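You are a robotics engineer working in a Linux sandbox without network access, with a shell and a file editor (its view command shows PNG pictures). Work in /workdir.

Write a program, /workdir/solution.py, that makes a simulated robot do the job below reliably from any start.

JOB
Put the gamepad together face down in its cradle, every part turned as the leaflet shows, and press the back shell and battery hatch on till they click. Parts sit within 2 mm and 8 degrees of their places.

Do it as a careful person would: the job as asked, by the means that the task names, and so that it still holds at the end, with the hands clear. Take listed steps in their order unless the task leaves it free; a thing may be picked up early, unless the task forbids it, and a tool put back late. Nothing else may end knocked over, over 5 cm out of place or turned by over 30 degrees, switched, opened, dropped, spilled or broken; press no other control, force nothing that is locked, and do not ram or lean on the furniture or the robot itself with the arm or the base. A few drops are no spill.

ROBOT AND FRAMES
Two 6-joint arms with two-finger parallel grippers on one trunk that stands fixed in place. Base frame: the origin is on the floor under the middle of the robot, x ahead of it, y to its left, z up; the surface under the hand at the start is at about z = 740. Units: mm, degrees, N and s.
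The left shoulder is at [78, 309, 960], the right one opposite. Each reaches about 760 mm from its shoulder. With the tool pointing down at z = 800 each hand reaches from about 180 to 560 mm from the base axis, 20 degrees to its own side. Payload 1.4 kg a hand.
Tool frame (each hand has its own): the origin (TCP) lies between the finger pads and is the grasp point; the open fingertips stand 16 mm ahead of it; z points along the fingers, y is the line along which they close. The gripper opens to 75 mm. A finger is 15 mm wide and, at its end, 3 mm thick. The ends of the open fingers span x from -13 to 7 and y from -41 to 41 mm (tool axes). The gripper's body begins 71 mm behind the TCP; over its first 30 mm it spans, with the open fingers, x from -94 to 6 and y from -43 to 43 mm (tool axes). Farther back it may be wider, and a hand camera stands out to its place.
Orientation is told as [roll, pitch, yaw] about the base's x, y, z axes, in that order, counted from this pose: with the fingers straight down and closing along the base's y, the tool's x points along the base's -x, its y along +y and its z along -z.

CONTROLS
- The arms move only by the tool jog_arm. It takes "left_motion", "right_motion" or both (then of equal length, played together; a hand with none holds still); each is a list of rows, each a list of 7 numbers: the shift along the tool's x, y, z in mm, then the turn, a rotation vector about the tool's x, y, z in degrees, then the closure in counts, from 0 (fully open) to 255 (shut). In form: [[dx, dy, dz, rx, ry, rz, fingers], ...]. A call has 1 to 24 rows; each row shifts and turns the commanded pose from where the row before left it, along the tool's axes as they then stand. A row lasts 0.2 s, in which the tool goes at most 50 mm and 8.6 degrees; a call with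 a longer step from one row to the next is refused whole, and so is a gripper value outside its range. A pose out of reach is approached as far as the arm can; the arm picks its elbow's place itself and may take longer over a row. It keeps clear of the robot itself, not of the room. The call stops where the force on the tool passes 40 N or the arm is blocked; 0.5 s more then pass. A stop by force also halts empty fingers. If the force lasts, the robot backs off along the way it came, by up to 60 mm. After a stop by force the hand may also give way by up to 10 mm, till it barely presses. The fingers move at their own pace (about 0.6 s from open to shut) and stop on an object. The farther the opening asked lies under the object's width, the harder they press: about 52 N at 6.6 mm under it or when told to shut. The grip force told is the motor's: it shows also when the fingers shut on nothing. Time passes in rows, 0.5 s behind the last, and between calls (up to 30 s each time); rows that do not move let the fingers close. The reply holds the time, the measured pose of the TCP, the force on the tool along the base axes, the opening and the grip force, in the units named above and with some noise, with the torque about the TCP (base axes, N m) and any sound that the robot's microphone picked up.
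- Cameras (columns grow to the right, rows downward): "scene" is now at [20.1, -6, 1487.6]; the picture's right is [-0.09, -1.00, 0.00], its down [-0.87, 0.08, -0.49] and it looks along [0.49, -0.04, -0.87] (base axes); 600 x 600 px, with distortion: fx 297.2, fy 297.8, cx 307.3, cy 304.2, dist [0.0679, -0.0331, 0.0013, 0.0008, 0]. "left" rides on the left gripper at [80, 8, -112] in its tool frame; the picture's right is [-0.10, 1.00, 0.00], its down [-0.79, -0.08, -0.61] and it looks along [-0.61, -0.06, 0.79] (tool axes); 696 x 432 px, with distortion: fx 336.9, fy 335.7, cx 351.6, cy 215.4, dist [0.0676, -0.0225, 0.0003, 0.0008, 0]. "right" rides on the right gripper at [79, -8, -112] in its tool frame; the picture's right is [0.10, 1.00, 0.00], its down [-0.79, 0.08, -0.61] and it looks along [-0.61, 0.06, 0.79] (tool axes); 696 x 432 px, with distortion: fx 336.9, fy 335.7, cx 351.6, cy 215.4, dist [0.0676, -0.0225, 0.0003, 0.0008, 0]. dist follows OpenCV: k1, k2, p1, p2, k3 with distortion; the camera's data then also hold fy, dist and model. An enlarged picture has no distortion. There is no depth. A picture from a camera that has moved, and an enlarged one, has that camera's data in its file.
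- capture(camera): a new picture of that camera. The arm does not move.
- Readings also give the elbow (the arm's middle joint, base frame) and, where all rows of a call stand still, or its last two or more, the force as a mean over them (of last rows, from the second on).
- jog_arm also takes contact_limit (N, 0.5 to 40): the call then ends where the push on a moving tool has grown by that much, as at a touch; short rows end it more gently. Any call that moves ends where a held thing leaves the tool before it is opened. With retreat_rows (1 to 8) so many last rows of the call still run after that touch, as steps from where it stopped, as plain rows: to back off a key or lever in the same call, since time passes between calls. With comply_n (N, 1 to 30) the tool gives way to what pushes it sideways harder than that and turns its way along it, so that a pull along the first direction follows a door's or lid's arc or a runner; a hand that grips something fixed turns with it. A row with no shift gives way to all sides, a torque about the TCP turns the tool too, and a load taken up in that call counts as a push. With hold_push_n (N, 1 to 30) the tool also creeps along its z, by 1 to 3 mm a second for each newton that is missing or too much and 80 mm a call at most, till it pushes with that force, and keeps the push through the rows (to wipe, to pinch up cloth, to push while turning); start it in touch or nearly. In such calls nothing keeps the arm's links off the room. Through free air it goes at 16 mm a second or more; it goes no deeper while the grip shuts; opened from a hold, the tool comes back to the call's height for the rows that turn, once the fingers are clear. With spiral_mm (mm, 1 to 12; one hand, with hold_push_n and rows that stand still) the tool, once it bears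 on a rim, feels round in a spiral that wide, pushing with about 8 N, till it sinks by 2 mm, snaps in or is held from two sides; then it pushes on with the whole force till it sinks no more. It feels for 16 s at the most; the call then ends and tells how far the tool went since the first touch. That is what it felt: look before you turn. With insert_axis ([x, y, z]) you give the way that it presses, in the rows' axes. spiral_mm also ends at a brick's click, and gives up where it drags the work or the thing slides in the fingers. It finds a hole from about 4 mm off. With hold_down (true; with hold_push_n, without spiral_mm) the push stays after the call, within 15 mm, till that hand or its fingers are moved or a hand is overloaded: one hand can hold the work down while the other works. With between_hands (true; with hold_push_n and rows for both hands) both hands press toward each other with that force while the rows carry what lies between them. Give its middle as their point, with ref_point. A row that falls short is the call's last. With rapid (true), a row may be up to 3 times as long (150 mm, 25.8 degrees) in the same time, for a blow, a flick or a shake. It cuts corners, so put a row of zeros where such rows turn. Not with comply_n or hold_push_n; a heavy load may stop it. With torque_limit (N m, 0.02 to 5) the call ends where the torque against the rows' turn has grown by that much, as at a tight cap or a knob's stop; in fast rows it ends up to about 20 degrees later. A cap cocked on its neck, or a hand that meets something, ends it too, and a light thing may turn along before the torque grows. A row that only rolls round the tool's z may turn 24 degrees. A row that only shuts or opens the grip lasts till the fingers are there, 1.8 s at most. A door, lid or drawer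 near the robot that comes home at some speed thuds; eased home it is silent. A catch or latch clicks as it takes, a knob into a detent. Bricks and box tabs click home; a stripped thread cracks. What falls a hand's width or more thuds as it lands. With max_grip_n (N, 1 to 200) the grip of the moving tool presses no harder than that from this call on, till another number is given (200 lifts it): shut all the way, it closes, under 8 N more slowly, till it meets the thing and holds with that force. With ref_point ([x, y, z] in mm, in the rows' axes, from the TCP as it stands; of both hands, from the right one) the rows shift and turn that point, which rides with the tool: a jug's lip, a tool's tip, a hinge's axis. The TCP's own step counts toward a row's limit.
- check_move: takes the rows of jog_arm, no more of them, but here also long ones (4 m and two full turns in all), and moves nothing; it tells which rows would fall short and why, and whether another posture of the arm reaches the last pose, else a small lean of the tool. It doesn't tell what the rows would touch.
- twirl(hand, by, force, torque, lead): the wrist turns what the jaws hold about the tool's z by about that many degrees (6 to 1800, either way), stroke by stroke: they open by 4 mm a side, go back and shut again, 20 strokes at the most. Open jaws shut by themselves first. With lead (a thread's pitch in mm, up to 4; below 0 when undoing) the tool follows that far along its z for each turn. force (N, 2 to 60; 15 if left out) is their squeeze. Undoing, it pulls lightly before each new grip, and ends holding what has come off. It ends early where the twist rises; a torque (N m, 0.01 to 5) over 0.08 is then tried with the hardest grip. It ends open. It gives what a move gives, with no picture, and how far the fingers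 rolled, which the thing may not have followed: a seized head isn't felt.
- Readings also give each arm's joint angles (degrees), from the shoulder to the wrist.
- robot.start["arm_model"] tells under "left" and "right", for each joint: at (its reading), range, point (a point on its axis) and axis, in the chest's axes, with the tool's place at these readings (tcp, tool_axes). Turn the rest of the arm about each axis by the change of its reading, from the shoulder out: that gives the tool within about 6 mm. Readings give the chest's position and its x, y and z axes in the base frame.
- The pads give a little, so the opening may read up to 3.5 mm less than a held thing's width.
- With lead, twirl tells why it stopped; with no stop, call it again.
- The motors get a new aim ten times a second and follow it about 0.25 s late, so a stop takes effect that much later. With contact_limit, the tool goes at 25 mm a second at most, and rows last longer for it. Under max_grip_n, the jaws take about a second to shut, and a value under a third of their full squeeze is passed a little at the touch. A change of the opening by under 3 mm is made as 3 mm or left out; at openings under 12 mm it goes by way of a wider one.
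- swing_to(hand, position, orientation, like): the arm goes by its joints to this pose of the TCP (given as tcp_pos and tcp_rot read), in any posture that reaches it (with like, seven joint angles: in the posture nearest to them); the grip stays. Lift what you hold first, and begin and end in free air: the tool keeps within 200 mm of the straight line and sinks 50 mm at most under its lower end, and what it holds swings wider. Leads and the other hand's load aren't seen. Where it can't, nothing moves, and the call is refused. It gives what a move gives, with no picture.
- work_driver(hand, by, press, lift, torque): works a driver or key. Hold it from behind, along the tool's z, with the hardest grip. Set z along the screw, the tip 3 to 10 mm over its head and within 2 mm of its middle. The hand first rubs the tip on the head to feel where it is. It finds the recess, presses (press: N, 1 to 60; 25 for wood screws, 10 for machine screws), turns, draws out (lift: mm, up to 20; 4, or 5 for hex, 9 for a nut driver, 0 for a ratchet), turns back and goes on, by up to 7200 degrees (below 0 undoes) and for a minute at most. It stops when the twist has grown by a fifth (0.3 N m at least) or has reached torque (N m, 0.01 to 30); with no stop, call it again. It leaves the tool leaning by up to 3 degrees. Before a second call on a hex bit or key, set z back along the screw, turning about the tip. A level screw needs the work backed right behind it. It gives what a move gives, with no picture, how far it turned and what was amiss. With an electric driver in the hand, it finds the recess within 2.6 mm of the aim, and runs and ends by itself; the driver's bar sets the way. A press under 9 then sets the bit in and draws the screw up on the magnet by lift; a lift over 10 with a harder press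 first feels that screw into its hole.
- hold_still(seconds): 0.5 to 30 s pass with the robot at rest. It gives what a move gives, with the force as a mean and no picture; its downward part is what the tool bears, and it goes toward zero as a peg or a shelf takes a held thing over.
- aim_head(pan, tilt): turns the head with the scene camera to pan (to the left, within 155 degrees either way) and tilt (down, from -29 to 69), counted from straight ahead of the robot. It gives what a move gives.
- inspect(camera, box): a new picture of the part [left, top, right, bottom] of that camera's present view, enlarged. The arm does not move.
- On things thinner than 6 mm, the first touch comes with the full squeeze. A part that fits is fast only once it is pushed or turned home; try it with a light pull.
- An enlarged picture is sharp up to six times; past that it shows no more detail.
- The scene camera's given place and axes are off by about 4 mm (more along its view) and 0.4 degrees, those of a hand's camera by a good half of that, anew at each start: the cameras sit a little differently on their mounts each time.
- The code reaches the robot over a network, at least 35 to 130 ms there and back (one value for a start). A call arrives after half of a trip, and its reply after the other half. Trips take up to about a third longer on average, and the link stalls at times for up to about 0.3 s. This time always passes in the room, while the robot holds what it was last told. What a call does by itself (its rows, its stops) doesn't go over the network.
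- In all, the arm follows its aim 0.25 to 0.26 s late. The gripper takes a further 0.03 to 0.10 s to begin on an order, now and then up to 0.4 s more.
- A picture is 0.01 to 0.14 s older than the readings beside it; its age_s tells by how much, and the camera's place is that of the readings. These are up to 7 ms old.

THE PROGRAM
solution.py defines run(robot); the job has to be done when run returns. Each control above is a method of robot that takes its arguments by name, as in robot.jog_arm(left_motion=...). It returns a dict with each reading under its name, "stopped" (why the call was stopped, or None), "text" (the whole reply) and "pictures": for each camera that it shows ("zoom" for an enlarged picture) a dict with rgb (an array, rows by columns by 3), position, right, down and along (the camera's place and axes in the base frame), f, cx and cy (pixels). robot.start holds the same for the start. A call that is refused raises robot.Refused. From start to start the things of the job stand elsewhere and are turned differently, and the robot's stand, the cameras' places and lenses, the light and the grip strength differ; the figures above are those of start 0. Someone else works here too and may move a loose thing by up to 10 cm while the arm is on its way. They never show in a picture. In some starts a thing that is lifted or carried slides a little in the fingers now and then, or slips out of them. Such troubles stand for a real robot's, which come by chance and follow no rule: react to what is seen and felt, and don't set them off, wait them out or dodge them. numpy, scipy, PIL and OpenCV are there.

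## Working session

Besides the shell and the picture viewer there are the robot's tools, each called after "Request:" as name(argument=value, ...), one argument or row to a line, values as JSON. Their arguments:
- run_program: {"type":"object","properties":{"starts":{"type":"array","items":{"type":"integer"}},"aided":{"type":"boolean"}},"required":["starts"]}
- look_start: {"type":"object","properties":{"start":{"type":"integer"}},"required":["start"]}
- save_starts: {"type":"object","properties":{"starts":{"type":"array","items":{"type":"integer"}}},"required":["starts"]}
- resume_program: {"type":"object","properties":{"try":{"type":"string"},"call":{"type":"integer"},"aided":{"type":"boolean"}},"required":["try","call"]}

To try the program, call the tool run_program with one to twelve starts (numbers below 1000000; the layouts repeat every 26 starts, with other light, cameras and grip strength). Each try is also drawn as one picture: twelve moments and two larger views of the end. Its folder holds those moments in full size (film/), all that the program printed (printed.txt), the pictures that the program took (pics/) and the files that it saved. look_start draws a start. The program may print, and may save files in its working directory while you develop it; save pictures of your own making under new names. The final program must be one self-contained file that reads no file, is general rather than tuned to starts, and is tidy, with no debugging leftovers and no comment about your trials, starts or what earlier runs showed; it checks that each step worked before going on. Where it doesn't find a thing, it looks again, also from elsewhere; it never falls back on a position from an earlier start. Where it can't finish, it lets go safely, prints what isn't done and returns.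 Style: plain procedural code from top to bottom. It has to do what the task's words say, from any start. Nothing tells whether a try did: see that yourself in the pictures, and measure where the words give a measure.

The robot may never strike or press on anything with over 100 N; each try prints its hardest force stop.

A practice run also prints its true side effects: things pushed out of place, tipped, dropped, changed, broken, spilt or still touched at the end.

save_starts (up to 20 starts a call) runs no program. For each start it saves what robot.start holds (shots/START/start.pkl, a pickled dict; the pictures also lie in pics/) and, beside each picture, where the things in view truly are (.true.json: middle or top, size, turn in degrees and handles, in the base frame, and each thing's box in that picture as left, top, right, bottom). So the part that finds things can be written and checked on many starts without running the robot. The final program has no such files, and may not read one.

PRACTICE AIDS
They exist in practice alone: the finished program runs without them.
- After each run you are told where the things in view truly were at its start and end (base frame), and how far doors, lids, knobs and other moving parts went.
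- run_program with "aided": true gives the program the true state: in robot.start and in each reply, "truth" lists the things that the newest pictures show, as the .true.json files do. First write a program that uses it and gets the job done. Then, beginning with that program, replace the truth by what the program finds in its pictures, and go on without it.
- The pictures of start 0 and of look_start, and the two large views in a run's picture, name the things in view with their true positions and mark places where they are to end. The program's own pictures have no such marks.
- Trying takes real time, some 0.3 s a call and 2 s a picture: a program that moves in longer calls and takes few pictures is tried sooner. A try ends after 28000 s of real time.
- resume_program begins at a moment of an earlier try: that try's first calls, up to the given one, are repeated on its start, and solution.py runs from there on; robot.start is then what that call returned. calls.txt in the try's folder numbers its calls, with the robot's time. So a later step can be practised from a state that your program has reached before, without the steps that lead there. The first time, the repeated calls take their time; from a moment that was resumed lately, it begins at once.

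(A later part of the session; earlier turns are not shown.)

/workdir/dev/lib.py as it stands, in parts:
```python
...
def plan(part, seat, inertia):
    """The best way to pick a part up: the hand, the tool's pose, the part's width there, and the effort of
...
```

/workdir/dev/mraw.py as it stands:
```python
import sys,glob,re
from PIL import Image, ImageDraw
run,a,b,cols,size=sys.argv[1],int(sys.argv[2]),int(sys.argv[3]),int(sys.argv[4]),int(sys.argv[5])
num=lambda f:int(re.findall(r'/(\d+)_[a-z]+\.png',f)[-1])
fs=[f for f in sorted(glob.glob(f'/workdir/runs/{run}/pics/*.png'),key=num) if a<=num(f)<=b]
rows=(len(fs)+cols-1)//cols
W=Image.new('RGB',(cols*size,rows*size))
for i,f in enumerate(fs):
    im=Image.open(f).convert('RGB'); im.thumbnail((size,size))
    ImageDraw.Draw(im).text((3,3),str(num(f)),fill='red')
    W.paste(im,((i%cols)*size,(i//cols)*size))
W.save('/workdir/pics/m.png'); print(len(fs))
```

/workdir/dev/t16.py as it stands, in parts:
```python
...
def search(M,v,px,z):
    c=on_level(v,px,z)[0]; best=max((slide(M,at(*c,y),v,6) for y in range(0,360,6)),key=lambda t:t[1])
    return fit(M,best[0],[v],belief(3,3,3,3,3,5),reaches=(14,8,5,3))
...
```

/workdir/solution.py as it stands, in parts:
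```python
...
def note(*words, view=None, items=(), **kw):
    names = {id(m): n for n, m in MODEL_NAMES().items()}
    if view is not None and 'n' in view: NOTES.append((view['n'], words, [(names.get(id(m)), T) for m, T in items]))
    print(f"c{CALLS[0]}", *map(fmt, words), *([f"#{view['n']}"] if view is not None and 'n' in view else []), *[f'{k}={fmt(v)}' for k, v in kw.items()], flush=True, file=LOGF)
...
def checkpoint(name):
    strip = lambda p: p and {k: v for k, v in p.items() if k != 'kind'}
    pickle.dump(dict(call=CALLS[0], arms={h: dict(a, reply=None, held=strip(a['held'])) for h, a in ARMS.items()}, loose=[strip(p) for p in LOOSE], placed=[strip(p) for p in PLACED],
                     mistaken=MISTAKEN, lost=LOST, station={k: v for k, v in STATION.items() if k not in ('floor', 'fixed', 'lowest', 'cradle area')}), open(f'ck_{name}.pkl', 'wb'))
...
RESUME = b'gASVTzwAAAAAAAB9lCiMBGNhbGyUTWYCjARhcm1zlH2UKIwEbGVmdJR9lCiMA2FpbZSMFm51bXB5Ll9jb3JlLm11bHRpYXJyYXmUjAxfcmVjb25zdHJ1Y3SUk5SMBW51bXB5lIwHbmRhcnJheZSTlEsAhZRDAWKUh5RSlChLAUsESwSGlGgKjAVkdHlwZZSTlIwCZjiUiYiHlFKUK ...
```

```bash
cd /workdir && python3 dev/final.py && cp solution.py dev/clean_053.py && cp -r src src_053 && diff dev/clean_050.py solution.py; for d in runs/043_start* runs/050_start* runs/051_start*; do echo $d $(stat -c %y $d/solution.py | cut -c12-19) $(ls -tr $d/pics/*.png | head -5 | tail -1 | xargs stat -c %y | cut -c12-19) $(ls -t $d/pics/*.png | head -1 | xargs stat -c %y | cut -c12-19) $(stat -c %y $d/film.png | cut -c12-19) $(tail -1 $d/calls.txt); done
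```

```text
unused globals: set()
2267 lines
1662,1663c1662,1666
<     """Rise clear of everything, cross over and come straight down to a pose."""
<     arm, heights = ARMS[hand], widened(obstacle_map(target), 20) + 10
---
>     """Rise clear of everything, cross over and come straight down to a pose. The wrist sways on the way, so
>     a wide part is carried higher."""
>     arm = ARMS[hand]
>     margin = 10 + (arm['held']['kind']['model']['radius'] / 5 if arm['held'] else 0)
>     heights = widened(obstacle_map(target), 20) + margin
1676a1680,1682
>     if norm(offset(tool_pose(hand), goal)[:3]) > 25:
>         arm['astray'] = STATION['bumped'] = True
>         raise Failure('the hand met something on its way')
1874a1881,1890
> def check_station(robot):
>     """After a bump, look whether the mat has slid on the table, and take the map along."""
>     hand = hover(robot, carry(STATION['shell'], [-15, 0, 0]), 260, 15, 0)
>     view = snap(robot, hand, carry(STATION['shell'], level(OUTLINE, 5)), 25)
>     for doubt in (11, 3, 1):
>         locate_base(view, doubt, [(part['kind']['model'], part['pose']) for part in LOOSE])
>     STATION.update(cradle=level_shell(), shell=level_shell(), bumped=False)
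>     map_station()
> 
> 
2151a2168,2169
>             if STATION.get('bumped'):
>                 check_station(robot)
runs/043_start45 23:23:44 00:00:00 00:00:00 00:00:00 823 1463.0 s jog_arm
runs/043_start46 23:22:34 00:00:00 00:00:00 00:00:00 936 1722.9 s jog_arm
runs/043_start47 23:23:03 00:00:00 00:00:00 00:00:00 931 1770.9 s jog_arm
runs/043_start48 23:23:07 00:00:00 00:00:00 00:00:00 931 1713.3 s jog_arm
runs/043_start52 23:23:08 00:00:00 00:00:00 00:00:00 26 49.6 s jog_arm
runs/043_start53 23:23:05 00:00:00 00:00:00 00:00:00 922 1680.5 s jog_arm
runs/043_start54 23:22:33 00:00:00 00:00:00 00:00:00 827 1501.5 s jog_arm
runs/043_start55 23:23:43 00:00:00 00:00:00 00:00:00 889 1652.6 s jog_arm
runs/043_start56 23:22:34 00:00:00 00:00:00 00:00:00 975 1769.3 s jog_arm
runs/043_start57 23:23:45 00:00:00 00:00:00 00:00:00 884 1586.8 s jog_arm
runs/043_start58 23:22:32 00:00:00 00:00:00 00:00:00 765 1439.3 s jog_arm
runs/043_start59 23:23:43 00:00:00 00:00:00 00:00:00 992 1877.3 s jog_arm
runs/050_start52 02:48:59 00:00:00 00:00:00 00:00:00 1089 1917.7 s inspect
runs/050_start67 02:48:59 00:00:00 00:00:00 00:00:00 917 1657.1 s inspect
runs/050_start68 02:48:59 00:00:00 00:00:00 00:00:00 934 1747.8 s inspect
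runs/050_start69 02:48:56 00:00:00 00:00:00 00:00:00 834 1475.9 s inspect
runs/051_start70 03:52:46 00:00:00 00:00:00 00:00:00 911 1672.2 s jog_arm
runs/051_start71 03:53:25 00:00:00 00:00:00 00:00:00 890 1616.4 s jog_arm
runs/051_start72 03:52:19 00:00:00 00:00:00 00:00:00 986 1739.0 s jog_arm
runs/051_start73 03:53:33 00:00:00 00:00:00 00:00:00 941 1808.4 s jog_arm
runs/051_start74 03:53:32 00:00:00 00:00:00 00:00:00 789 1474.3 s jog_arm
runs/051_start75 03:52:17 00:00:00 00:00:00 00:00:00 923 1752.7 s jog_arm
runs/051_start77 03:52:48 00:00:00 00:00:00 00:00:00 913 1652.6 s jog_arm
runs/051_start78 03:53:28 00:00:00 00:00:00 00:00:00 939 1745.4 s jog_arm
runs/051_start79 03:52:19 00:00:00 00:00:00 00:00:00 1721 3037.5 s jog_arm
runs/051_start80 03:52:19 00:00:00 00:00:00 00:00:00 854 1599.9 s jog_arm
runs/051_start81 03:52:48 00:00:00 00:00:00 00:00:00 851 1597.3 s jog_arm
runs/051_start82 03:52:46 00:00:00 00:00:00 00:00:00 978 1858.5 s jog_arm
```

```bash
cd /workdir && cmp solution.py dev/clean_053.py && grep -c "note(\|checkpoint(\|RESUME" solution.py
```

```text
0
```

Request:
run_program(
  starts=[83,84,85,86,87,88,89,105],
)

```text
start 83: the program ran to its end; ended at 1500 s after 821 calls; force stops 0; side effects: none; picture: runs/053_start83/film.png
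truly, at the start (base frame, mm): pad button middle [264.0, 223.0, 757.0], turned 66.0 degrees; pad button middle [542.0, 198.0, 757.0], turned -178.0 degrees; home button middle [329.0, 338.0, 756.0], turned 20.0 degrees; pad button middle [517.0, 310.0, 757.0], turned 154.0 degrees; menu button middle [307.0, 364.0, 757.0], turned -154.0 degrees; large contact pad middle [450.0, 295.0, 759.0], turned -82.0 degrees; shoulder button middle [472.0, 132.0, 756.0], turned -12.0 degrees; rumble motor middle [571.0, -129.0, 749.0], turned 59.0 degrees; menu button middle [343.0, 275.0, 757.0], turned -115.0 degrees; large contact pad middle [450.0, 225.0, 759.0], turned -102.0 degrees; shoulder button middle [509.0, 187.0, 756.0], turned 10.0 degrees; rumble motor middle [390.0, -244.0, 758.0], turned -125.0 degrees; direction pad middle [393.0, 305.0, 757.0], turned -75.0 degrees; small contact pad middle [515.0, 265.0, 759.0], turned -98.0 degrees; gamepad circuit board middle [500.0, 35.0, 760.0], turned -86.0 degrees; penlight cell middle [439.0, -32.0, 757.0], turned -114.0 degrees
truly, at the end (base frame, mm): pad button middle [359.0, 116.0, 759.0], turned 142.0 degrees; home button middle [381.0, 70.0, 759.0], turned 0.0 degrees; menu button middle [367.0, 59.0, 759.0], turned 90.0 degrees; large contact pad middle [373.0, 24.0, 768.0], turned -90.0 degrees; shoulder button middle [403.0, 111.0, 765.0], turned -90.0 degrees; rumble motor middle [326.0, 133.0, 767.0], turned -90.0 degrees; menu button middle [367.0, 81.0, 759.0], turned 88.0 degrees; large contact pad middle [373.0, 116.0, 768.0], turned 180.0 degrees; shoulder button middle [403.0, 29.0, 765.0], turned -90.0 degrees; direction pad middle [373.0, 24.0, 759.0], turned 179.0 degrees; small contact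 pad middle [374.0, 70.0, 768.0], turned -89.0 degrees; gamepad circuit board middle [369.0, 70.0, 774.0], turned -90.0 degrees; penlight cell middle [379.0, 70.0, 788.0], turned -90.0 degrees; penlight cell middle [361.0, 71.0, 788.0], turned 90.0 degrees; gamepad back shell middle [352.0, 70.0, 779.0], turned -90.0 degrees; battery hatch middle [370.0, 70.0, 790.0], turned -90.0 degrees

start 84: the program ran to its end; ended at 1503 s after 820 calls; force stops 0; side effects: none; picture: runs/053_start84/film.png
truly, at the start (base frame, mm): pad button middle [328.0, 103.0, 757.0], turned 37.0 degrees; pad button middle [314.0, 317.0, 757.0], turned -128.0 degrees; pad button middle [491.0, 34.0, 757.0], turned -12.0 degrees; home button middle [395.0, 230.0, 757.0], turned -112.0 degrees; pad button middle [480.0, 85.0, 757.0], turned 85.0 degrees; menu button middle [316.0, 249.0, 757.0], turned 58.0 degrees; large contact pad middle [500.0, 245.0, 759.0], turned -82.0 degrees; shoulder button middle [520.0, 95.0, 756.0], turned -68.0 degrees; rumble motor middle [321.0, -100.0, 758.0], turned -171.0 degrees; menu button middle [549.0, 147.0, 757.0], turned 60.0 degrees; large contact pad middle [500.0, 175.0, 759.0], turned -102.0 degrees; shoulder button middle [417.0, 130.0, 756.0], turned 84.0 degrees; rumble motor middle [337.0, -157.0, 758.0], turned -132.0 degrees; direction pad middle [568.0, 306.0, 757.0], turned 63.0 degrees; small contact pad middle [565.0, 215.0, 759.0], turned -98.0 degrees; gamepad circuit board middle [550.0, -15.0, 760.0], turned -86.0 degrees
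truly, at the end (base frame, mm): pad button middle [423.0, 79.0, 759.0], turned 68.0 degrees; pad button middle [422.0, 53.0, 759.0], turned -89.0 degrees; pad button middle [410.0, 66.0, 759.0], turned -15.0 degrees; home button middle [432.0, 19.0, 759.0], turned -155.0 degrees; pad button middle [435.0, 66.0, 759.0], turned 90.0 degrees; menu button middle [416.0, 9.0, 759.0], turned -90.0 degrees; large contact pad middle [422.0, -26.0, 768.0], turned -91.0 degrees; shoulder button middle [453.0, 61.0, 765.0], turned -88.0 degrees; rumble motor middle [376.0, 83.0, 767.0], turned -90.0 degrees; menu button middle [416.0, 31.0, 759.0], turned 90.0 degrees; large contact pad middle [422.0, 66.0, 768.0], turned 0.0 degrees; shoulder button middle [453.0, -21.0, 765.0], turned -89.0 degrees; rumble motor middle [376.0, -43.0, 767.0], turned -90.0 degrees; direction pad middle [422.0, -26.0, 759.0], turned 90.0 degrees; small contact pad middle [425.0, 20.0, 768.0], turned -90.0 degrees; gamepad circuit board middle [418.0, 20.0, 774.0], turned -90.0 degrees

start 85: the program ran to its end; ended at 1708 s after 957 calls; force stops 0; side effects: none; picture: runs/053_start85/film.png
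truly, at the start (base frame, mm): pad button middle [298.0, 218.0, 746.0], turned 73.0 degrees; pad button middle [416.0, 261.0, 757.0], turned -6.0 degrees; home button middle [561.0, 266.0, 757.0], turned -144.0 degrees; pad button middle [540.0, -48.0, 757.0], turned 139.0 degrees; menu button middle [706.0, 215.0, 747.0], turned 20.0 degrees; large contact pad middle [550.0, 195.0, 759.0], turned -82.0 degrees; shoulder button middle [614.0, 220.0, 756.0], turned 116.0 degrees; rumble motor middle [464.0, -354.0, 758.0], turned -160.0 degrees; menu button middle [448.0, 176.0, 757.0], turned 164.0 degrees; large contact pad middle [550.0, 125.0, 759.0], turned -102.0 degrees; shoulder button middle [567.0, 74.0, 756.0], turned -76.0 degrees; rumble motor middle [513.0, -356.0, 758.0], turned -142.0 degrees; direction pad middle [488.0, 239.0, 757.0], turned -153.0 degrees; small contact pad middle [615.0, 165.0, 759.0], turned -98.0 degrees; gamepad circuit board middle [600.0, -65.0, 760.0], turned -86.0 degrees; penlight cell middle [450.0, -180.0, 758.0], turned -90.0 degrees
truly, at the end (base frame, mm): pad button middle [473.0, 29.0, 759.0], turned -108.0 degrees; pad button middle [473.0, 4.0, 759.0], turned 55.0 degrees; home button middle [482.0, -30.0, 759.0], turned -179.0 degrees; pad button middle [486.0, 16.0, 759.0], turned 153.0 degrees; menu button middle [467.0, -18.0, 759.0], turned 90.0 degrees; large contact pad middle [474.0, 17.0, 768.0], turned -91.0 degrees; shoulder button middle [503.0, 11.0, 765.0], turned -79.0 degrees; gamepad circuit board middle [469.0, -29.0, 774.0], turned -91.0 degrees; penlight cell middle [461.0, -30.0, 788.0], turned 90.0 degrees; gamepad back shell middle [453.0, -30.0, 779.0], turned -91.0 degrees; battery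 hatch middle [471.0, -30.0, 790.0], turned -91.0 degrees; purple small plug middle [603.0, 427.0, 749.0], turned 90.0 degrees; green small plug middle [602.0, 503.0, 749.0], turned 90.0 degrees; red flat plug middle [612.0, 465.0, 749.0], turned 90.0 degrees; yellow small plug middle [606.0, 351.0, 749.0], turned 90.0 degrees; blue flat plug middle [614.0, 389.0, 749.0], turned 90.0 degrees

start 86: the program ran to its end; ended at 1672 s after 924 calls; force stops 0; side effects: none; picture: runs/053_start86/film.png
truly, at the start (base frame, mm): pad button middle [248.0, 182.0, 747.0], turned -6.0 degrees; pad button middle [588.0, 246.0, 747.0], turned 140.0 degrees; pad button middle [412.0, 415.0, 757.0], turned 150.0 degrees; home button middle [463.0, 193.0, 757.0], turned 148.0 degrees; pad button middle [425.0, 193.0, 757.0], turned 114.0 degrees; menu button middle [298.0, 397.0, 757.0], turned 157.0 degrees; large contact pad middle [450.0, 345.0, 759.0], turned -82.0 degrees; shoulder button middle [400.0, 232.0, 756.0], turned -133.0 degrees; rumble motor middle [564.0, -9.0, 754.0], turned -117.0 degrees; menu button middle [538.0, 394.0, 757.0], turned 83.0 degrees; large contact pad middle [450.0, 275.0, 759.0], turned -102.0 degrees; shoulder button middle [433.0, 59.0, 756.0], turned 114.0 degrees; rumble motor middle [379.0, -153.0, 758.0], turned -148.0 degrees; direction pad middle [379.0, 339.0, 757.0], turned 151.0 degrees; small contact pad middle [515.0, 315.0, 759.0], turned -98.0 degrees; gamepad circuit board middle [500.0, 85.0, 760.0], turned -86.0 degrees
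truly, at the end (base frame, mm): pad button middle [373.0, 153.0, 759.0], turned 18.0 degrees; pad button middle [360.0, 165.0, 759.0], turned -170.0 degrees; home button middle [382.0, 120.0, 759.0], turned 78.0 degrees; pad button middle [386.0, 165.0, 759.0], turned 70.0 degrees; large contact pad middle [372.0, 74.0, 768.0], turned -90.0 degrees; shoulder button middle [403.0, 161.0, 765.0], turned -91.0 degrees; menu button middle [367.0, 109.0, 759.0], turned 89.0 degrees; large contact pad middle [373.0, 165.0, 768.0], turned -90.0 degrees; shoulder button middle [403.0, 79.0, 765.0], turned -90.0 degrees; rumble motor middle [326.0, 57.0, 767.0], turned -91.0 degrees; direction pad middle [373.0, 74.0, 759.0], turned 91.0 degrees; small contact pad middle [374.0, 120.0, 768.0], turned -90.0 degrees; gamepad circuit board middle [368.0, 120.0, 774.0], turned -90.0 degrees; penlight cell middle [361.0, 120.0, 788.0], turned 90.0 degrees; penlight cell middle [379.0, 120.0, 788.0], turned -90.0 degrees; gamepad back shell middle [353.0, 120.0, 779.0], turned -90.0 degrees

start 87: the program ran to its end; ended at 1809 s after 964 calls; force stops 0; side effects: none; picture: runs/053_start87/film.png
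truly, at the start (base frame, mm): pad button middle [424.0, 325.0, 757.0], turned -29.0 degrees; pad button middle [363.0, 270.0, 757.0], turned 114.0 degrees; pad button middle [460.0, 403.0, 757.0], turned 75.0 degrees; pad button middle [542.0, 96.0, 757.0], turned -178.0 degrees; menu button middle [651.0, 355.0, 757.0], turned -4.0 degrees; large contact pad middle [550.0, 345.0, 759.0], turned -82.0 degrees; shoulder button middle [538.0, 19.0, 756.0], turned -109.0 degrees; rumble motor middle [674.0, -56.0, 752.0], turned -74.0 degrees; menu button middle [498.0, 249.0, 757.0], turned 4.0 degrees; large contact pad middle [550.0, 276.0, 759.0], turned -102.0 degrees; shoulder button middle [560.0, -83.0, 756.0], turned -77.0 degrees; rumble motor middle [400.0, -204.0, 758.0], turned 62.0 degrees; direction pad middle [628.0, 401.0, 757.0], turned 7.0 degrees; small contact pad middle [615.0, 315.0, 759.0], turned -98.0 degrees; gamepad circuit board middle [600.0, 85.0, 760.0], turned -86.0 degrees; penlight cell middle [544.0, 180.0, 757.0], turned -171.0 degrees
truly, at the end (base frame, mm): pad button middle [472.0, 154.0, 759.0], turned 168.0 degrees; pad button middle [459.0, 166.0, 759.0], turned 124.0 degrees; pad button middle [486.0, 166.0, 759.0], turned -136.0 degrees; menu button middle [467.0, 109.0, 759.0], turned -90.0 degrees; large contact pad middle [472.0, 75.0, 768.0], turned -90.0 degrees; shoulder button middle [502.0, 161.0, 765.0], turned -86.0 degrees; rumble motor middle [426.0, 183.0, 767.0], turned -89.0 degrees; shoulder button middle [503.0, 79.0, 765.0], turned -90.0 degrees; direction pad middle [472.0, 74.0, 759.0], turned 0.0 degrees; small contact pad middle [474.0, 120.0, 768.0], turned -91.0 degrees; gamepad circuit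 board middle [469.0, 121.0, 774.0], turned -89.0 degrees; penlight cell middle [461.0, 121.0, 788.0], turned 90.0 degrees; gamepad back shell middle [453.0, 120.0, 779.0], turned -90.0 degrees; battery hatch middle [471.0, 120.0, 790.0], turned -90.0 degrees; yellow small plug middle [606.0, 501.0, 749.0], turned 90.0 degrees; gamepad front shell middle [453.0, 120.0, 767.0], turned -90.0 degrees

start 88: the program ran to its end; ended at 1913 s after 1014 calls; force stops 0; side effects: none; picture: runs/053_start88/film.png
truly, at the start (base frame, mm): pad button middle [398.0, 141.0, 747.0], turned 70.0 degrees; pad button middle [448.0, 301.0, 757.0], turned -131.0 degrees; pad button middle [499.0, 240.0, 757.0], turned 114.0 degrees; home button middle [504.0, 311.0, 757.0], turned 61.0 degrees; pad button middle [673.0, 292.0, 757.0], turned 177.0 degrees; menu button middle [450.0, 260.0, 759.0], turned -90.0 degrees; large contact pad middle [600.0, 245.0, 759.0], turned -82.0 degrees; shoulder button middle [561.0, 291.0, 756.0], turned 172.0 degrees; rumble motor middle [422.0, -224.0, 758.0], turned -41.0 degrees; menu button middle [576.0, 42.0, 757.0], turned 20.0 degrees; large contact pad middle [600.0, 175.0, 759.0], turned -102.0 degrees; shoulder button middle [518.0, 136.0, 756.0], turned 178.0 degrees; rumble motor middle [561.0, -198.0, 758.0], turned 18.0 degrees; direction pad middle [608.0, 85.0, 757.0], turned -113.0 degrees; small contact pad middle [665.0, 215.0, 759.0], turned -98.0 degrees; gamepad circuit board middle [650.0, -15.0, 760.0], turned -86.0 degrees
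truly, at the end (base frame, mm): pad button middle [524.0, 78.0, 759.0], turned 47.0 degrees; pad button middle [537.0, 66.0, 759.0], turned 74.0 degrees; menu button middle [516.0, 8.0, 759.0], turned 89.0 degrees; menu button middle [517.0, 31.0, 759.0], turned 86.0 degrees; shoulder button middle [554.0, 60.0, 765.0], turned -87.0 degrees; direction pad middle [522.0, -27.0, 759.0], turned -91.0 degrees; gamepad circuit board middle [518.0, 19.0, 774.0], turned -91.0 degrees; gamepad back shell middle [503.0, 20.0, 779.0], turned -91.0 degrees; battery hatch middle [521.0, 20.0, 790.0], turned -91.0 degrees

start 89: the program ran to its end; ended at 1714 s after 939 calls; force stops 0; side effects: none; picture: runs/053_start89/film.png
truly, at the start (base frame, mm): pad button middle [342.0, -18.0, 747.0], turned 156.0 degrees; pad button middle [387.0, 235.0, 757.0], turned 134.0 degrees; pad button middle [435.0, 150.0, 758.0], turned -90.0 degrees; pad button middle [518.0, 75.0, 757.0], turned -155.0 degrees; menu button middle [343.0, 237.0, 747.0], turned -35.0 degrees; large contact pad middle [550.0, 195.0, 759.0], turned -82.0 degrees; shoulder button middle [574.0, 255.0, 756.0], turned -92.0 degrees; rumble motor middle [397.0, -257.0, 758.0], turned 149.0 degrees; menu button middle [634.0, 221.0, 757.0], turned 29.0 degrees; large contact pad middle [550.0, 125.0, 759.0], turned -102.0 degrees; shoulder button middle [594.0, 50.0, 756.0], turned -18.0 degrees; rumble motor middle [480.0, -253.0, 758.0], turned 60.0 degrees; direction pad middle [441.0, 263.0, 757.0], turned -2.0 degrees; small contact pad middle [615.0, 165.0, 759.0], turned -98.0 degrees; gamepad circuit board middle [600.0, -65.0, 760.0], turned -86.0 degrees; penlight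 cell middle [450.0, -180.0, 758.0], turned -90.0 degrees
truly, at the end (base frame, mm): pad button middle [472.0, 4.0, 759.0], turned -116.0 degrees; pad button middle [459.0, 17.0, 759.0], turned 20.0 degrees; pad button middle [485.0, 17.0, 759.0], turned -144.0 degrees; menu button middle [467.0, -18.0, 759.0], turned -90.0 degrees; shoulder button middle [504.0, -69.0, 765.0], turned -89.0 degrees; shoulder button middle [502.0, 13.0, 765.0], turned -89.0 degrees; gamepad circuit board middle [469.0, -29.0, 774.0], turned -89.0 degrees; gamepad back shell middle [453.0, -29.0, 779.0], turned -89.0 degrees; battery hatch middle [471.0, -29.0, 790.0], turned 91.0 degrees; purple small plug middle [603.0, 427.0, 749.0], turned 90.0 degrees; green small plug middle [602.0, 503.0, 749.0], turned 90.0 degrees; red flat plug middle [612.0, 465.0, 749.0], turned 90.0 degrees; yellow small plug middle [606.0, 351.0, 749.0], turned 90.0 degrees; blue flat plug middle [614.0, 389.0, 749.0], turned 90.0 degrees

start 105: the program ran to its end; ended at 1392 s after 783 calls; force stops 0; side effects: none; picture: runs/053_start105/film.png
truly, at the start (base frame, mm): pad button middle [586.0, 118.0, 747.0], turned 38.0 degrees; pad button middle [246.0, 115.0, 747.0], turned -178.0 degrees; pad button middle [399.0, 84.0, 757.0], turned -153.0 degrees; home button middle [354.0, 84.0, 757.0], turned 43.0 degrees; pad button middle [429.0, 12.0, 757.0], turned -105.0 degrees; menu button middle [246.0, 181.0, 747.0], turned 64.0 degrees; large contact pad middle [450.0, 195.0, 759.0], turned -82.0 degrees; shoulder button middle [383.0, 243.0, 756.0], turned 55.0 degrees; rumble motor middle [582.0, -113.0, 748.0], turned -54.0 degrees; menu button middle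 [414.0, 251.0, 757.0], turned -81.0 degrees; large contact pad middle [450.0, 125.0, 759.0], turned -102.0 degrees; shoulder button middle [484.0, 248.0, 756.0], turned 164.0 degrees; rumble motor middle [302.0, -333.0, 758.0], turned 5.0 degrees; direction pad middle [437.0, 49.0, 757.0], turned 88.0 degrees; small contact pad middle [515.0, 165.0, 759.0], turned -98.0 degrees; gamepad circuit board middle [500.0, -65.0, 760.0], turned -86.0 degrees
truly, at the end (base frame, mm): pad button middle [373.0, 28.0, 759.0], turned -89.0 degrees; pad button middle [360.0, 16.0, 759.0], turned -100.0 degrees; home button middle [381.0, -31.0, 759.0], turned 180.0 degrees; pad button middle [385.0, 15.0, 759.0], turned -81.0 degrees; large contact pad middle [372.0, -76.0, 768.0], turned 0.0 degrees; shoulder button middle [403.0, 11.0, 765.0], turned -90.0 degrees; menu button middle [366.0, -41.0, 759.0], turned -90.0 degrees; large contact pad middle [372.0, 16.0, 768.0], turned -90.0 degrees; shoulder button middle [402.0, -72.0, 765.0], turned -91.0 degrees; direction pad middle [372.0, -77.0, 759.0], turned 0.0 degrees; small contact pad middle [373.0, -30.0, 768.0], turned -90.0 degrees; gamepad circuit board middle [368.0, -31.0, 774.0], turned -90.0 degrees; penlight cell middle [380.0, -30.0, 788.0], turned -90.0 degrees; penlight cell middle [361.0, -30.0, 788.0], turned 90.0 degrees; gamepad back shell middle [352.0, -30.0, 779.0], turned -90.0 degrees; battery hatch middle [370.0, -30.0, 790.0], turned 90.0 degrees
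```

```bash
cd /workdir && cat runs/053_start*/printed.txt; sed -i 's/rows\*size))/rows*size*5\/\/8))/; s/(i\/\/cols)\*size))/(i\/\/cols)*size*5\/\/8))/' dev/mraw.py && python3 dev/mraw.py 053_start85 400 860 12 160
```

```text
114
```

View /workdir/pics/m.png

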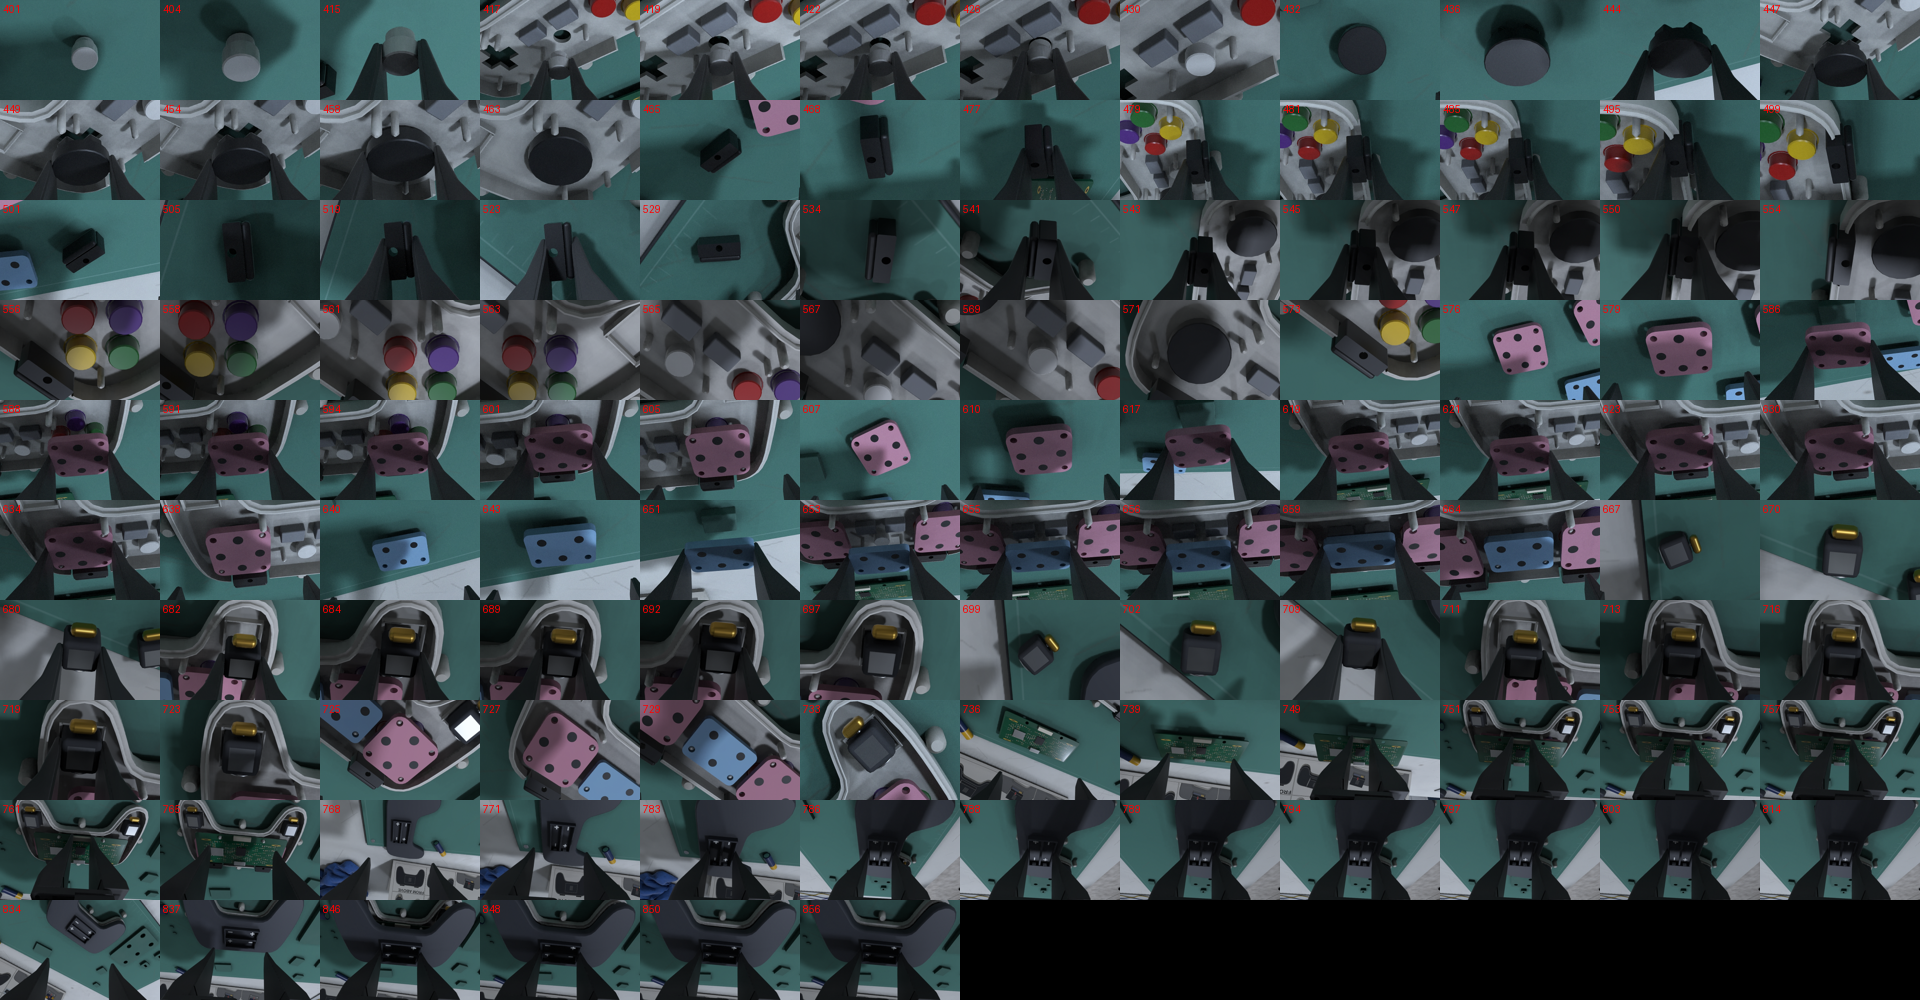

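```bash
cd /workdir && python3 - <<'E'
from PIL import Image, ImageDraw
import glob,re,numpy as np
num=lambda f:int(re.findall(r'/(\d+)_[a-z]+\.png',f)[-1])
allp=sorted(glob.glob('runs/053_start85/pics/*.png'),key=num)
print([num(f) for f in allp if num(f)>850])
ids=[499,573,605,725,751,765,846]+[num(f) for f in allp][-2:]
W=Image.new('RGB',(3*640,3*400))
for i,k in enumerate(ids):
    f=glob.glob(f'runs/053_start85/pics/{k}_*.png')
    if not f: print('no',k); continue
    im=Image.open(f[0]).convert('RGB'); im.thumbnail((640,400))
    im=Image.fromarray((255*(np.asarray(im)/255)**0.55).astype('uint8'))
    ImageDraw.Draw(im).text((5,5),str(k),fill='red'); W.paste(im,((i%3)*640,(i//3)*400))
W.save('pics/m.png')
E
grep -h "SEAT shoulder" runs/04[029]_start*/notes.txt runs/050_start*/notes.txt | sed 's/.*score=\([0-9.]*\) off=\[\([^]]*\)\] free=\([0-9.]*\) free_off=\[\([^]]*\)\].*/\1 \2 \3 \4/' | awk '{printf "%s/%s(%s,%s) ", $7, $14, $1, $8} END{print NR}'; cat src/d2_shell.py
```

```text
[856, 861, 883, 886, 894, 896, 898, 904, 912, 916, 918, 921, 929, 931, 934, 940, 949, 952, 958, 968, 972, 974, 976, 979, 987, 991, 993, 996, 1004]
-0.68/-0.74(0.71,0.72) 1.41/1.49(0.68,0.69) -0.64/-0.8(0.80,0.81) 0.16/0.15(0.70,0.70) -1.06/-0.7(0.58,0.59) 0.14/0.06(0.71,0.71) 0.74/0.67(0.72,0.69) -0.61/-0.9(0.66,0.60) 0.78/0.74(0.74,0.76) -0.19/-0.24(0.75,0.74) 1.01/0.99(0.75,0.76) -0.04/-0.84(0.73,0.74) 0.07/0.1(0.70,0.70) -1.17/-1.2(0.64,0.64) 0.02/-0.16(0.72,0.73) 0.32/0.31(0.69,0.70) 2.53/2.52(0.68,0.68) 0.33/0.28(0.76,0.76) 0.6/0.58(0.71,0.72) -1.31/-1.29(0.71,0.71) 0.61/0.64(0.72,0.74) -0.29/-0.36(0.64,0.67) -0.78/-0.77(0.48,0.50) -0.31/-0.34(0.74,0.75) 0.06/-0.06(0.60,0.61) 0.45/0.46(0.47,0.48) 0.07/0.03(0.66,0.66) 0.02/0.01(0.69,0.70) 0.3/0.27(0.70,0.70) 0.05/-0.06(0.69,0.70) 0.1/0.06(0.77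,0.81) -0.81/-0.8(0.72,0.75) -0.07/-0.22(0.72,0.75) 0.23/0.44(0.50,0.51) -0.6/-0.54(0.36,0.35) -0.62/-0.63(0.44,0.53) -0.24/-0.22(0.74,0.75) 0.38/0.36(0.73,0.74) -1.22/-1.04(0.71,0.71) 0.16/0.12(0.69,0.70) -1.33/-1.41(0.73,0.75) 0.33/0.54(0.69,0.69) -0.5/-0.45(0.68,0.73) 0.29/0.22(0.62,0.64) 1.34/1.16(0.67,0.69) -0.11/-0.19(0.74,0.77) 1.31/1.13(0.77,0.79) 0.31/0.21(0.59,0.65) -0.28/-0.27(0.70,0.70) 0.47/0.46(0.73,0.76) 1.01/0.99(0.75,0.75) 0.59/0.6(0.73,0.73) 1.06/1.13(0.68,0.71) 0.18/0.17(0.51,0.51) 0.55/0.55(0.53,0.53) 0.29/0.31(0.65,0.66) 1.19/1.22(0.52,0.52) 0.33/0.83(0.69,0.57) 1.3/1.23(0.78,0.76) 0.63/1.03(0.69,0.69) -0.02/-0.06(0.69,0.69) 0.65/0.54(0.80,0.80) 0.59/0.6(0.70,0.71) -0.54/-0.58(0.55,0.58) 0.66/0.53(0.70,0.71) -1.47/-1.5(0.79,0.81) -1.5/-1.6(0.69,0.75) -1.66/-1.59(0.75,0.76) -0.17/-0.38(0.59,0.61) -0.71/-0.75(0.51,0.53) -0.07/-0.08(0.73,0.74) 0.93/0.81(0.61,0.62) 1.59/1.82(0.41,0.44) 0.94/0.94(0.69,0.71) -0.08/-0.04(0.58,0.59) 0.03/0.12(0.43,0.44) -0.12/-0.19(0.63,0.63) 0.95/0.94(0.74,0.74) 0.63/0.66(0.71,0.72) 0.92/0.21(0.81,0.74) -0.57/-0.52(0.70,0.70) 0.9/0.89(0.75,0.75) -0.56/-0.67(0.68,0.70) 0.39/0.35(0.61,0.60) 0.8/0.84(0.58,0.59) 0.46/0.18(0.64,0.65) 0.1/0.09(0.61,0.61) 1.27/1.23(0.74,0.75) 0.17/0.14(0.75,0.77) 89
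# The front shell's frame: x toward the shoulder buttons, y to the left, z up from its inner face.
HALF_OUTLINE = np.array([
    (32.1, 26), (32, 45), (31.9, 56), (29.8, 64), (27.4, 67.9), (23.4, 72.6), (18.4, 75.5), (10.7, 78.1), (2, 79.8),
    (-12, 81.3), (-24, 82.4), (-33, 82.9), (-42, 82.7), (-54, 81.5), (-60.6, 79.5), (-67.1, 75.3), (-69.8, 71.3),
    (-71.4, 64.5), (-71.1, 60), (-68.3, 53.4), (-64.5, 49.5), (-57, 45.5), (-50, 42.2), (-41, 38.2), (-37, 35),
    (-34.1, 29.9), (-33.1, 22.5)])
OUTLINE = np.vstack([HALF_OUTLINE, HALF_OUTLINE[::-1] * [1, -1]])
# Which of the outline's points make up each of its convex pieces: the body and the two handles.
LOBES = [OUTLINE[:, 0] > -33.5] + [(OUTLINE[:, 0] < 5) & (side * OUTLINE[:, 1] > 37) for side in (1, -1)]
BUTTON_HOLES = [(13, 46), (0, 59), (0, 33), (-13, 46)]
PINS = [(15, 61, 1.6, 12), (-15, 31, 1.6, 12), (10, 16, 1.6, 12), (27.5, 41, 1.6, 10), (-24.5, 30, 2, 18.4)]


def front_shell(walls=True):
    holes = [circle(x, y, 5.45) for x, y in BUTTON_HOLES + [(9, 0)]]
    holes += [rectangle(-6, 11, 5.5, 12.55), rectangle(-6, -11, 5.5, 12.55), cross(0, -46, 13.26, 4.58)]
    lines = [line(level(hole, 0)) for hole in holes] + [line(level(hole, -3), sunk=3) for hole in holes]
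    lines += [line(level(circle(x, y, radius), 0)) for x, y in BUTTON_HOLES for radius in (6.77, 7.54)]
    solids, lip, inner = [], inset(OUTLINE, 2.43), inset(OUTLINE, 3.95)
    for i in range(len(OUTLINE)):
        k = [i, (i + 1) % len(OUTLINE)]
        if OUTLINE[k, 0].min() > 31 and OUTLINE[k, 1].prod() > 0:
            continue
        solids += [prism(np.vstack([OUTLINE[k], inner[k]]), -3, 9, drawn=False),
                   prism(np.vstack([lip[k], inner[k]]), 8, 11.45, drawn=False)]
        if walls:
            rims = ((OUTLINE, 9), (lip, 9), (lip, 11.45), (inner, 11.45), (inner, 0))
            lines += [line(level(rim[k], z), closed=False) for rim, z in rims]
    for side in (1, -1):
        for x, y, radius, height in PINS:
            profile = [(radius, -0.5), (radius, height - 2), (0.6, height)]
            solids.append(solid(lathe(x, side * y, profile, 12), drawn=walls))
        a, b = rectangle(-43, side * 63, 18.7, 18.7), rectangle(-43, side * 63, 21.6, 21.6)
        solids += [prism(np.vstack([a[[i, i - 1]], b[[i, i - 1]]]), -0.5, 4, drawn=False) for i in range(4)]
        lines += [line(level(rim, z)) for rim, z in ((a, 0), (b, 0), (b, 4))]
    model = shape(solids, lines, holes)
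    model['edges'] = model['edges'][model['edges'][:, [2, 5]].max(1) != -0.5]
    return model


SHELL, SHELL_HOLES = front_shell(), front_shell(walls=False)
```

View /workdir/pics/m.png

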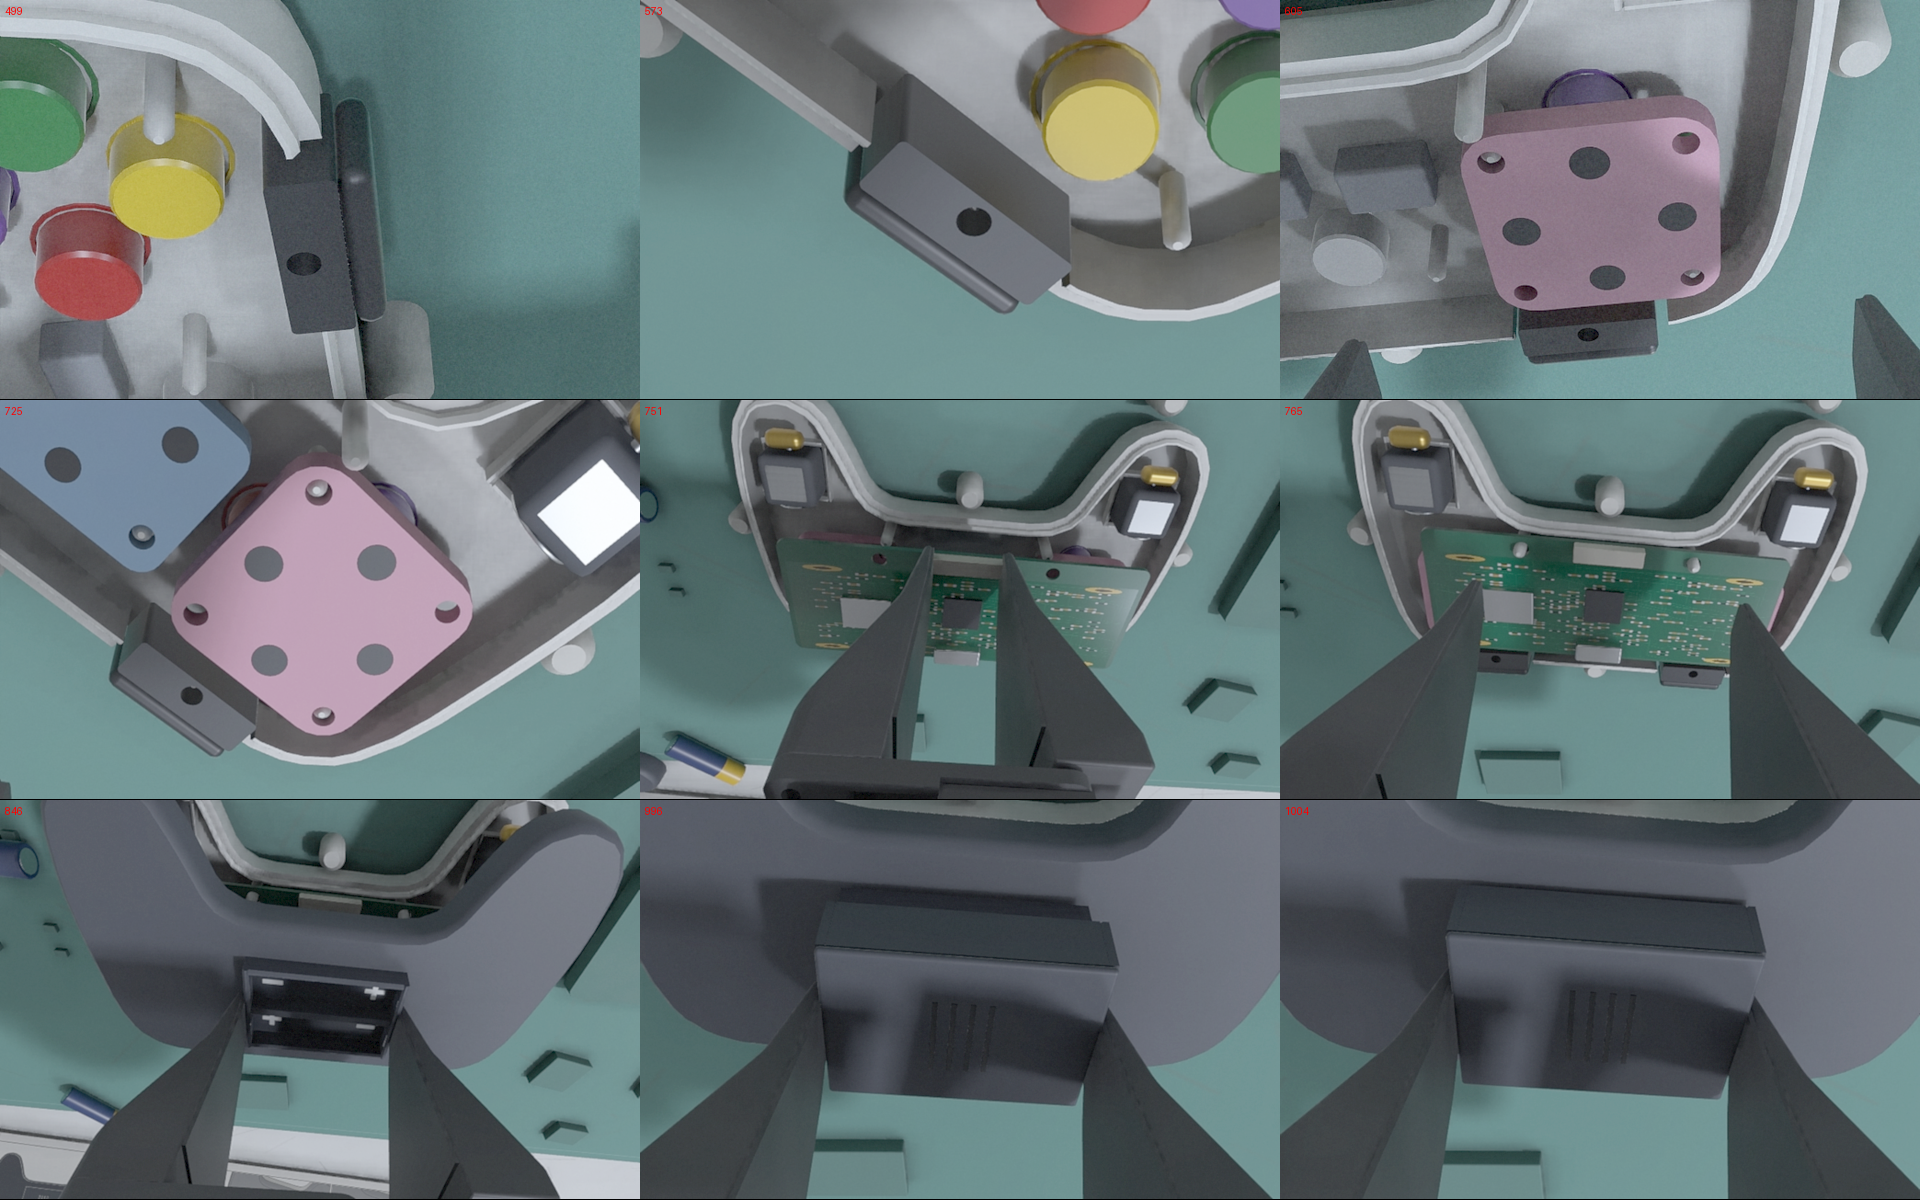

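```bash
cd /workdir && python3 - <<'E'
import glob,re
for f in sorted(glob.glob('runs/03[6-9]_start*/notes.txt')+glob.glob('runs/04[029]_start*/notes.txt')+glob.glob('runs/05[02]_start*/notes.txt')):
    on=False; out=''; plan=''
    for l in open(f):
        if 'plan back shell' in l: on=True; plan=l
        if 'STEP cell' in l or 'plan cell' in l: on=False
        if not on: continue
        if 'insert back shell' in l:
            w=re.search(r'width=([\d.]+)',plan).group(1); hand=plan.split()[4]
            out+=f"\n   {hand[0]} w{w[:2]} cost={re.search(r'cost=([\w.]+)',l).group(1)} slant={re.search(r'slant=([\d.]+)',l).group(1)[:2]} "
        if 'dipped' in l: out+=' d['+' '.join(l.split('[')[1].split()[:3])+']'
        if 'BLOCKED' in l: out+=' B('+re.search(r'beside=([\d.]+)',l).group(1)+','+re.search(r'height=([-\d.]+)',l).group(1)+')'
        if 'pushed' in l: out+=' p'
        if 'NOT DONE' in l: out+=' NOT'
        if 'SEATED' in l: out+=' OK'
        if 'TROUBLE' in l: out+=' TROUBLE'
    if out: print(f[5:-10],out.replace('\n','',1) )
E
python3 - <<'E'
from PIL import Image, ImageDraw
import glob,re,numpy as np
ids=[786,788,794,797,804,814]
W=Image.new('RGB',(3*640,2*400))
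for i,k in enumerate(ids):
    f=glob.glob(f'/workdir/runs/053_start85/pics/{k}_*.png')
    if not f: print('no',k); continue
    im=Image.open(f[0]).convert('RGB'); im.thumbnail((640,400))
    im=Image.fromarray((255*(np.asarray(im)/255)**0.55).astype('uint8'))
    ImageDraw.Draw(im).text((5,5),str(k),fill='red'); W.paste(im,((i%3)*640,(i//3)*400))
W.save('/workdir/pics/m.png')
E
```

```text
036_start13    r w37 cost=0.74 slant=26  d[0.63 0.55 3.57] p p p NOT
   r w55 cost=4.74 slant=36  d[-0.54 -0.09 2.1] p p p OK
no 804
Traceback (most recent call last):
  File "<stdin>", line 12, in <module>
AttributeError: 'NoneType' object has no attribute 'group'
```

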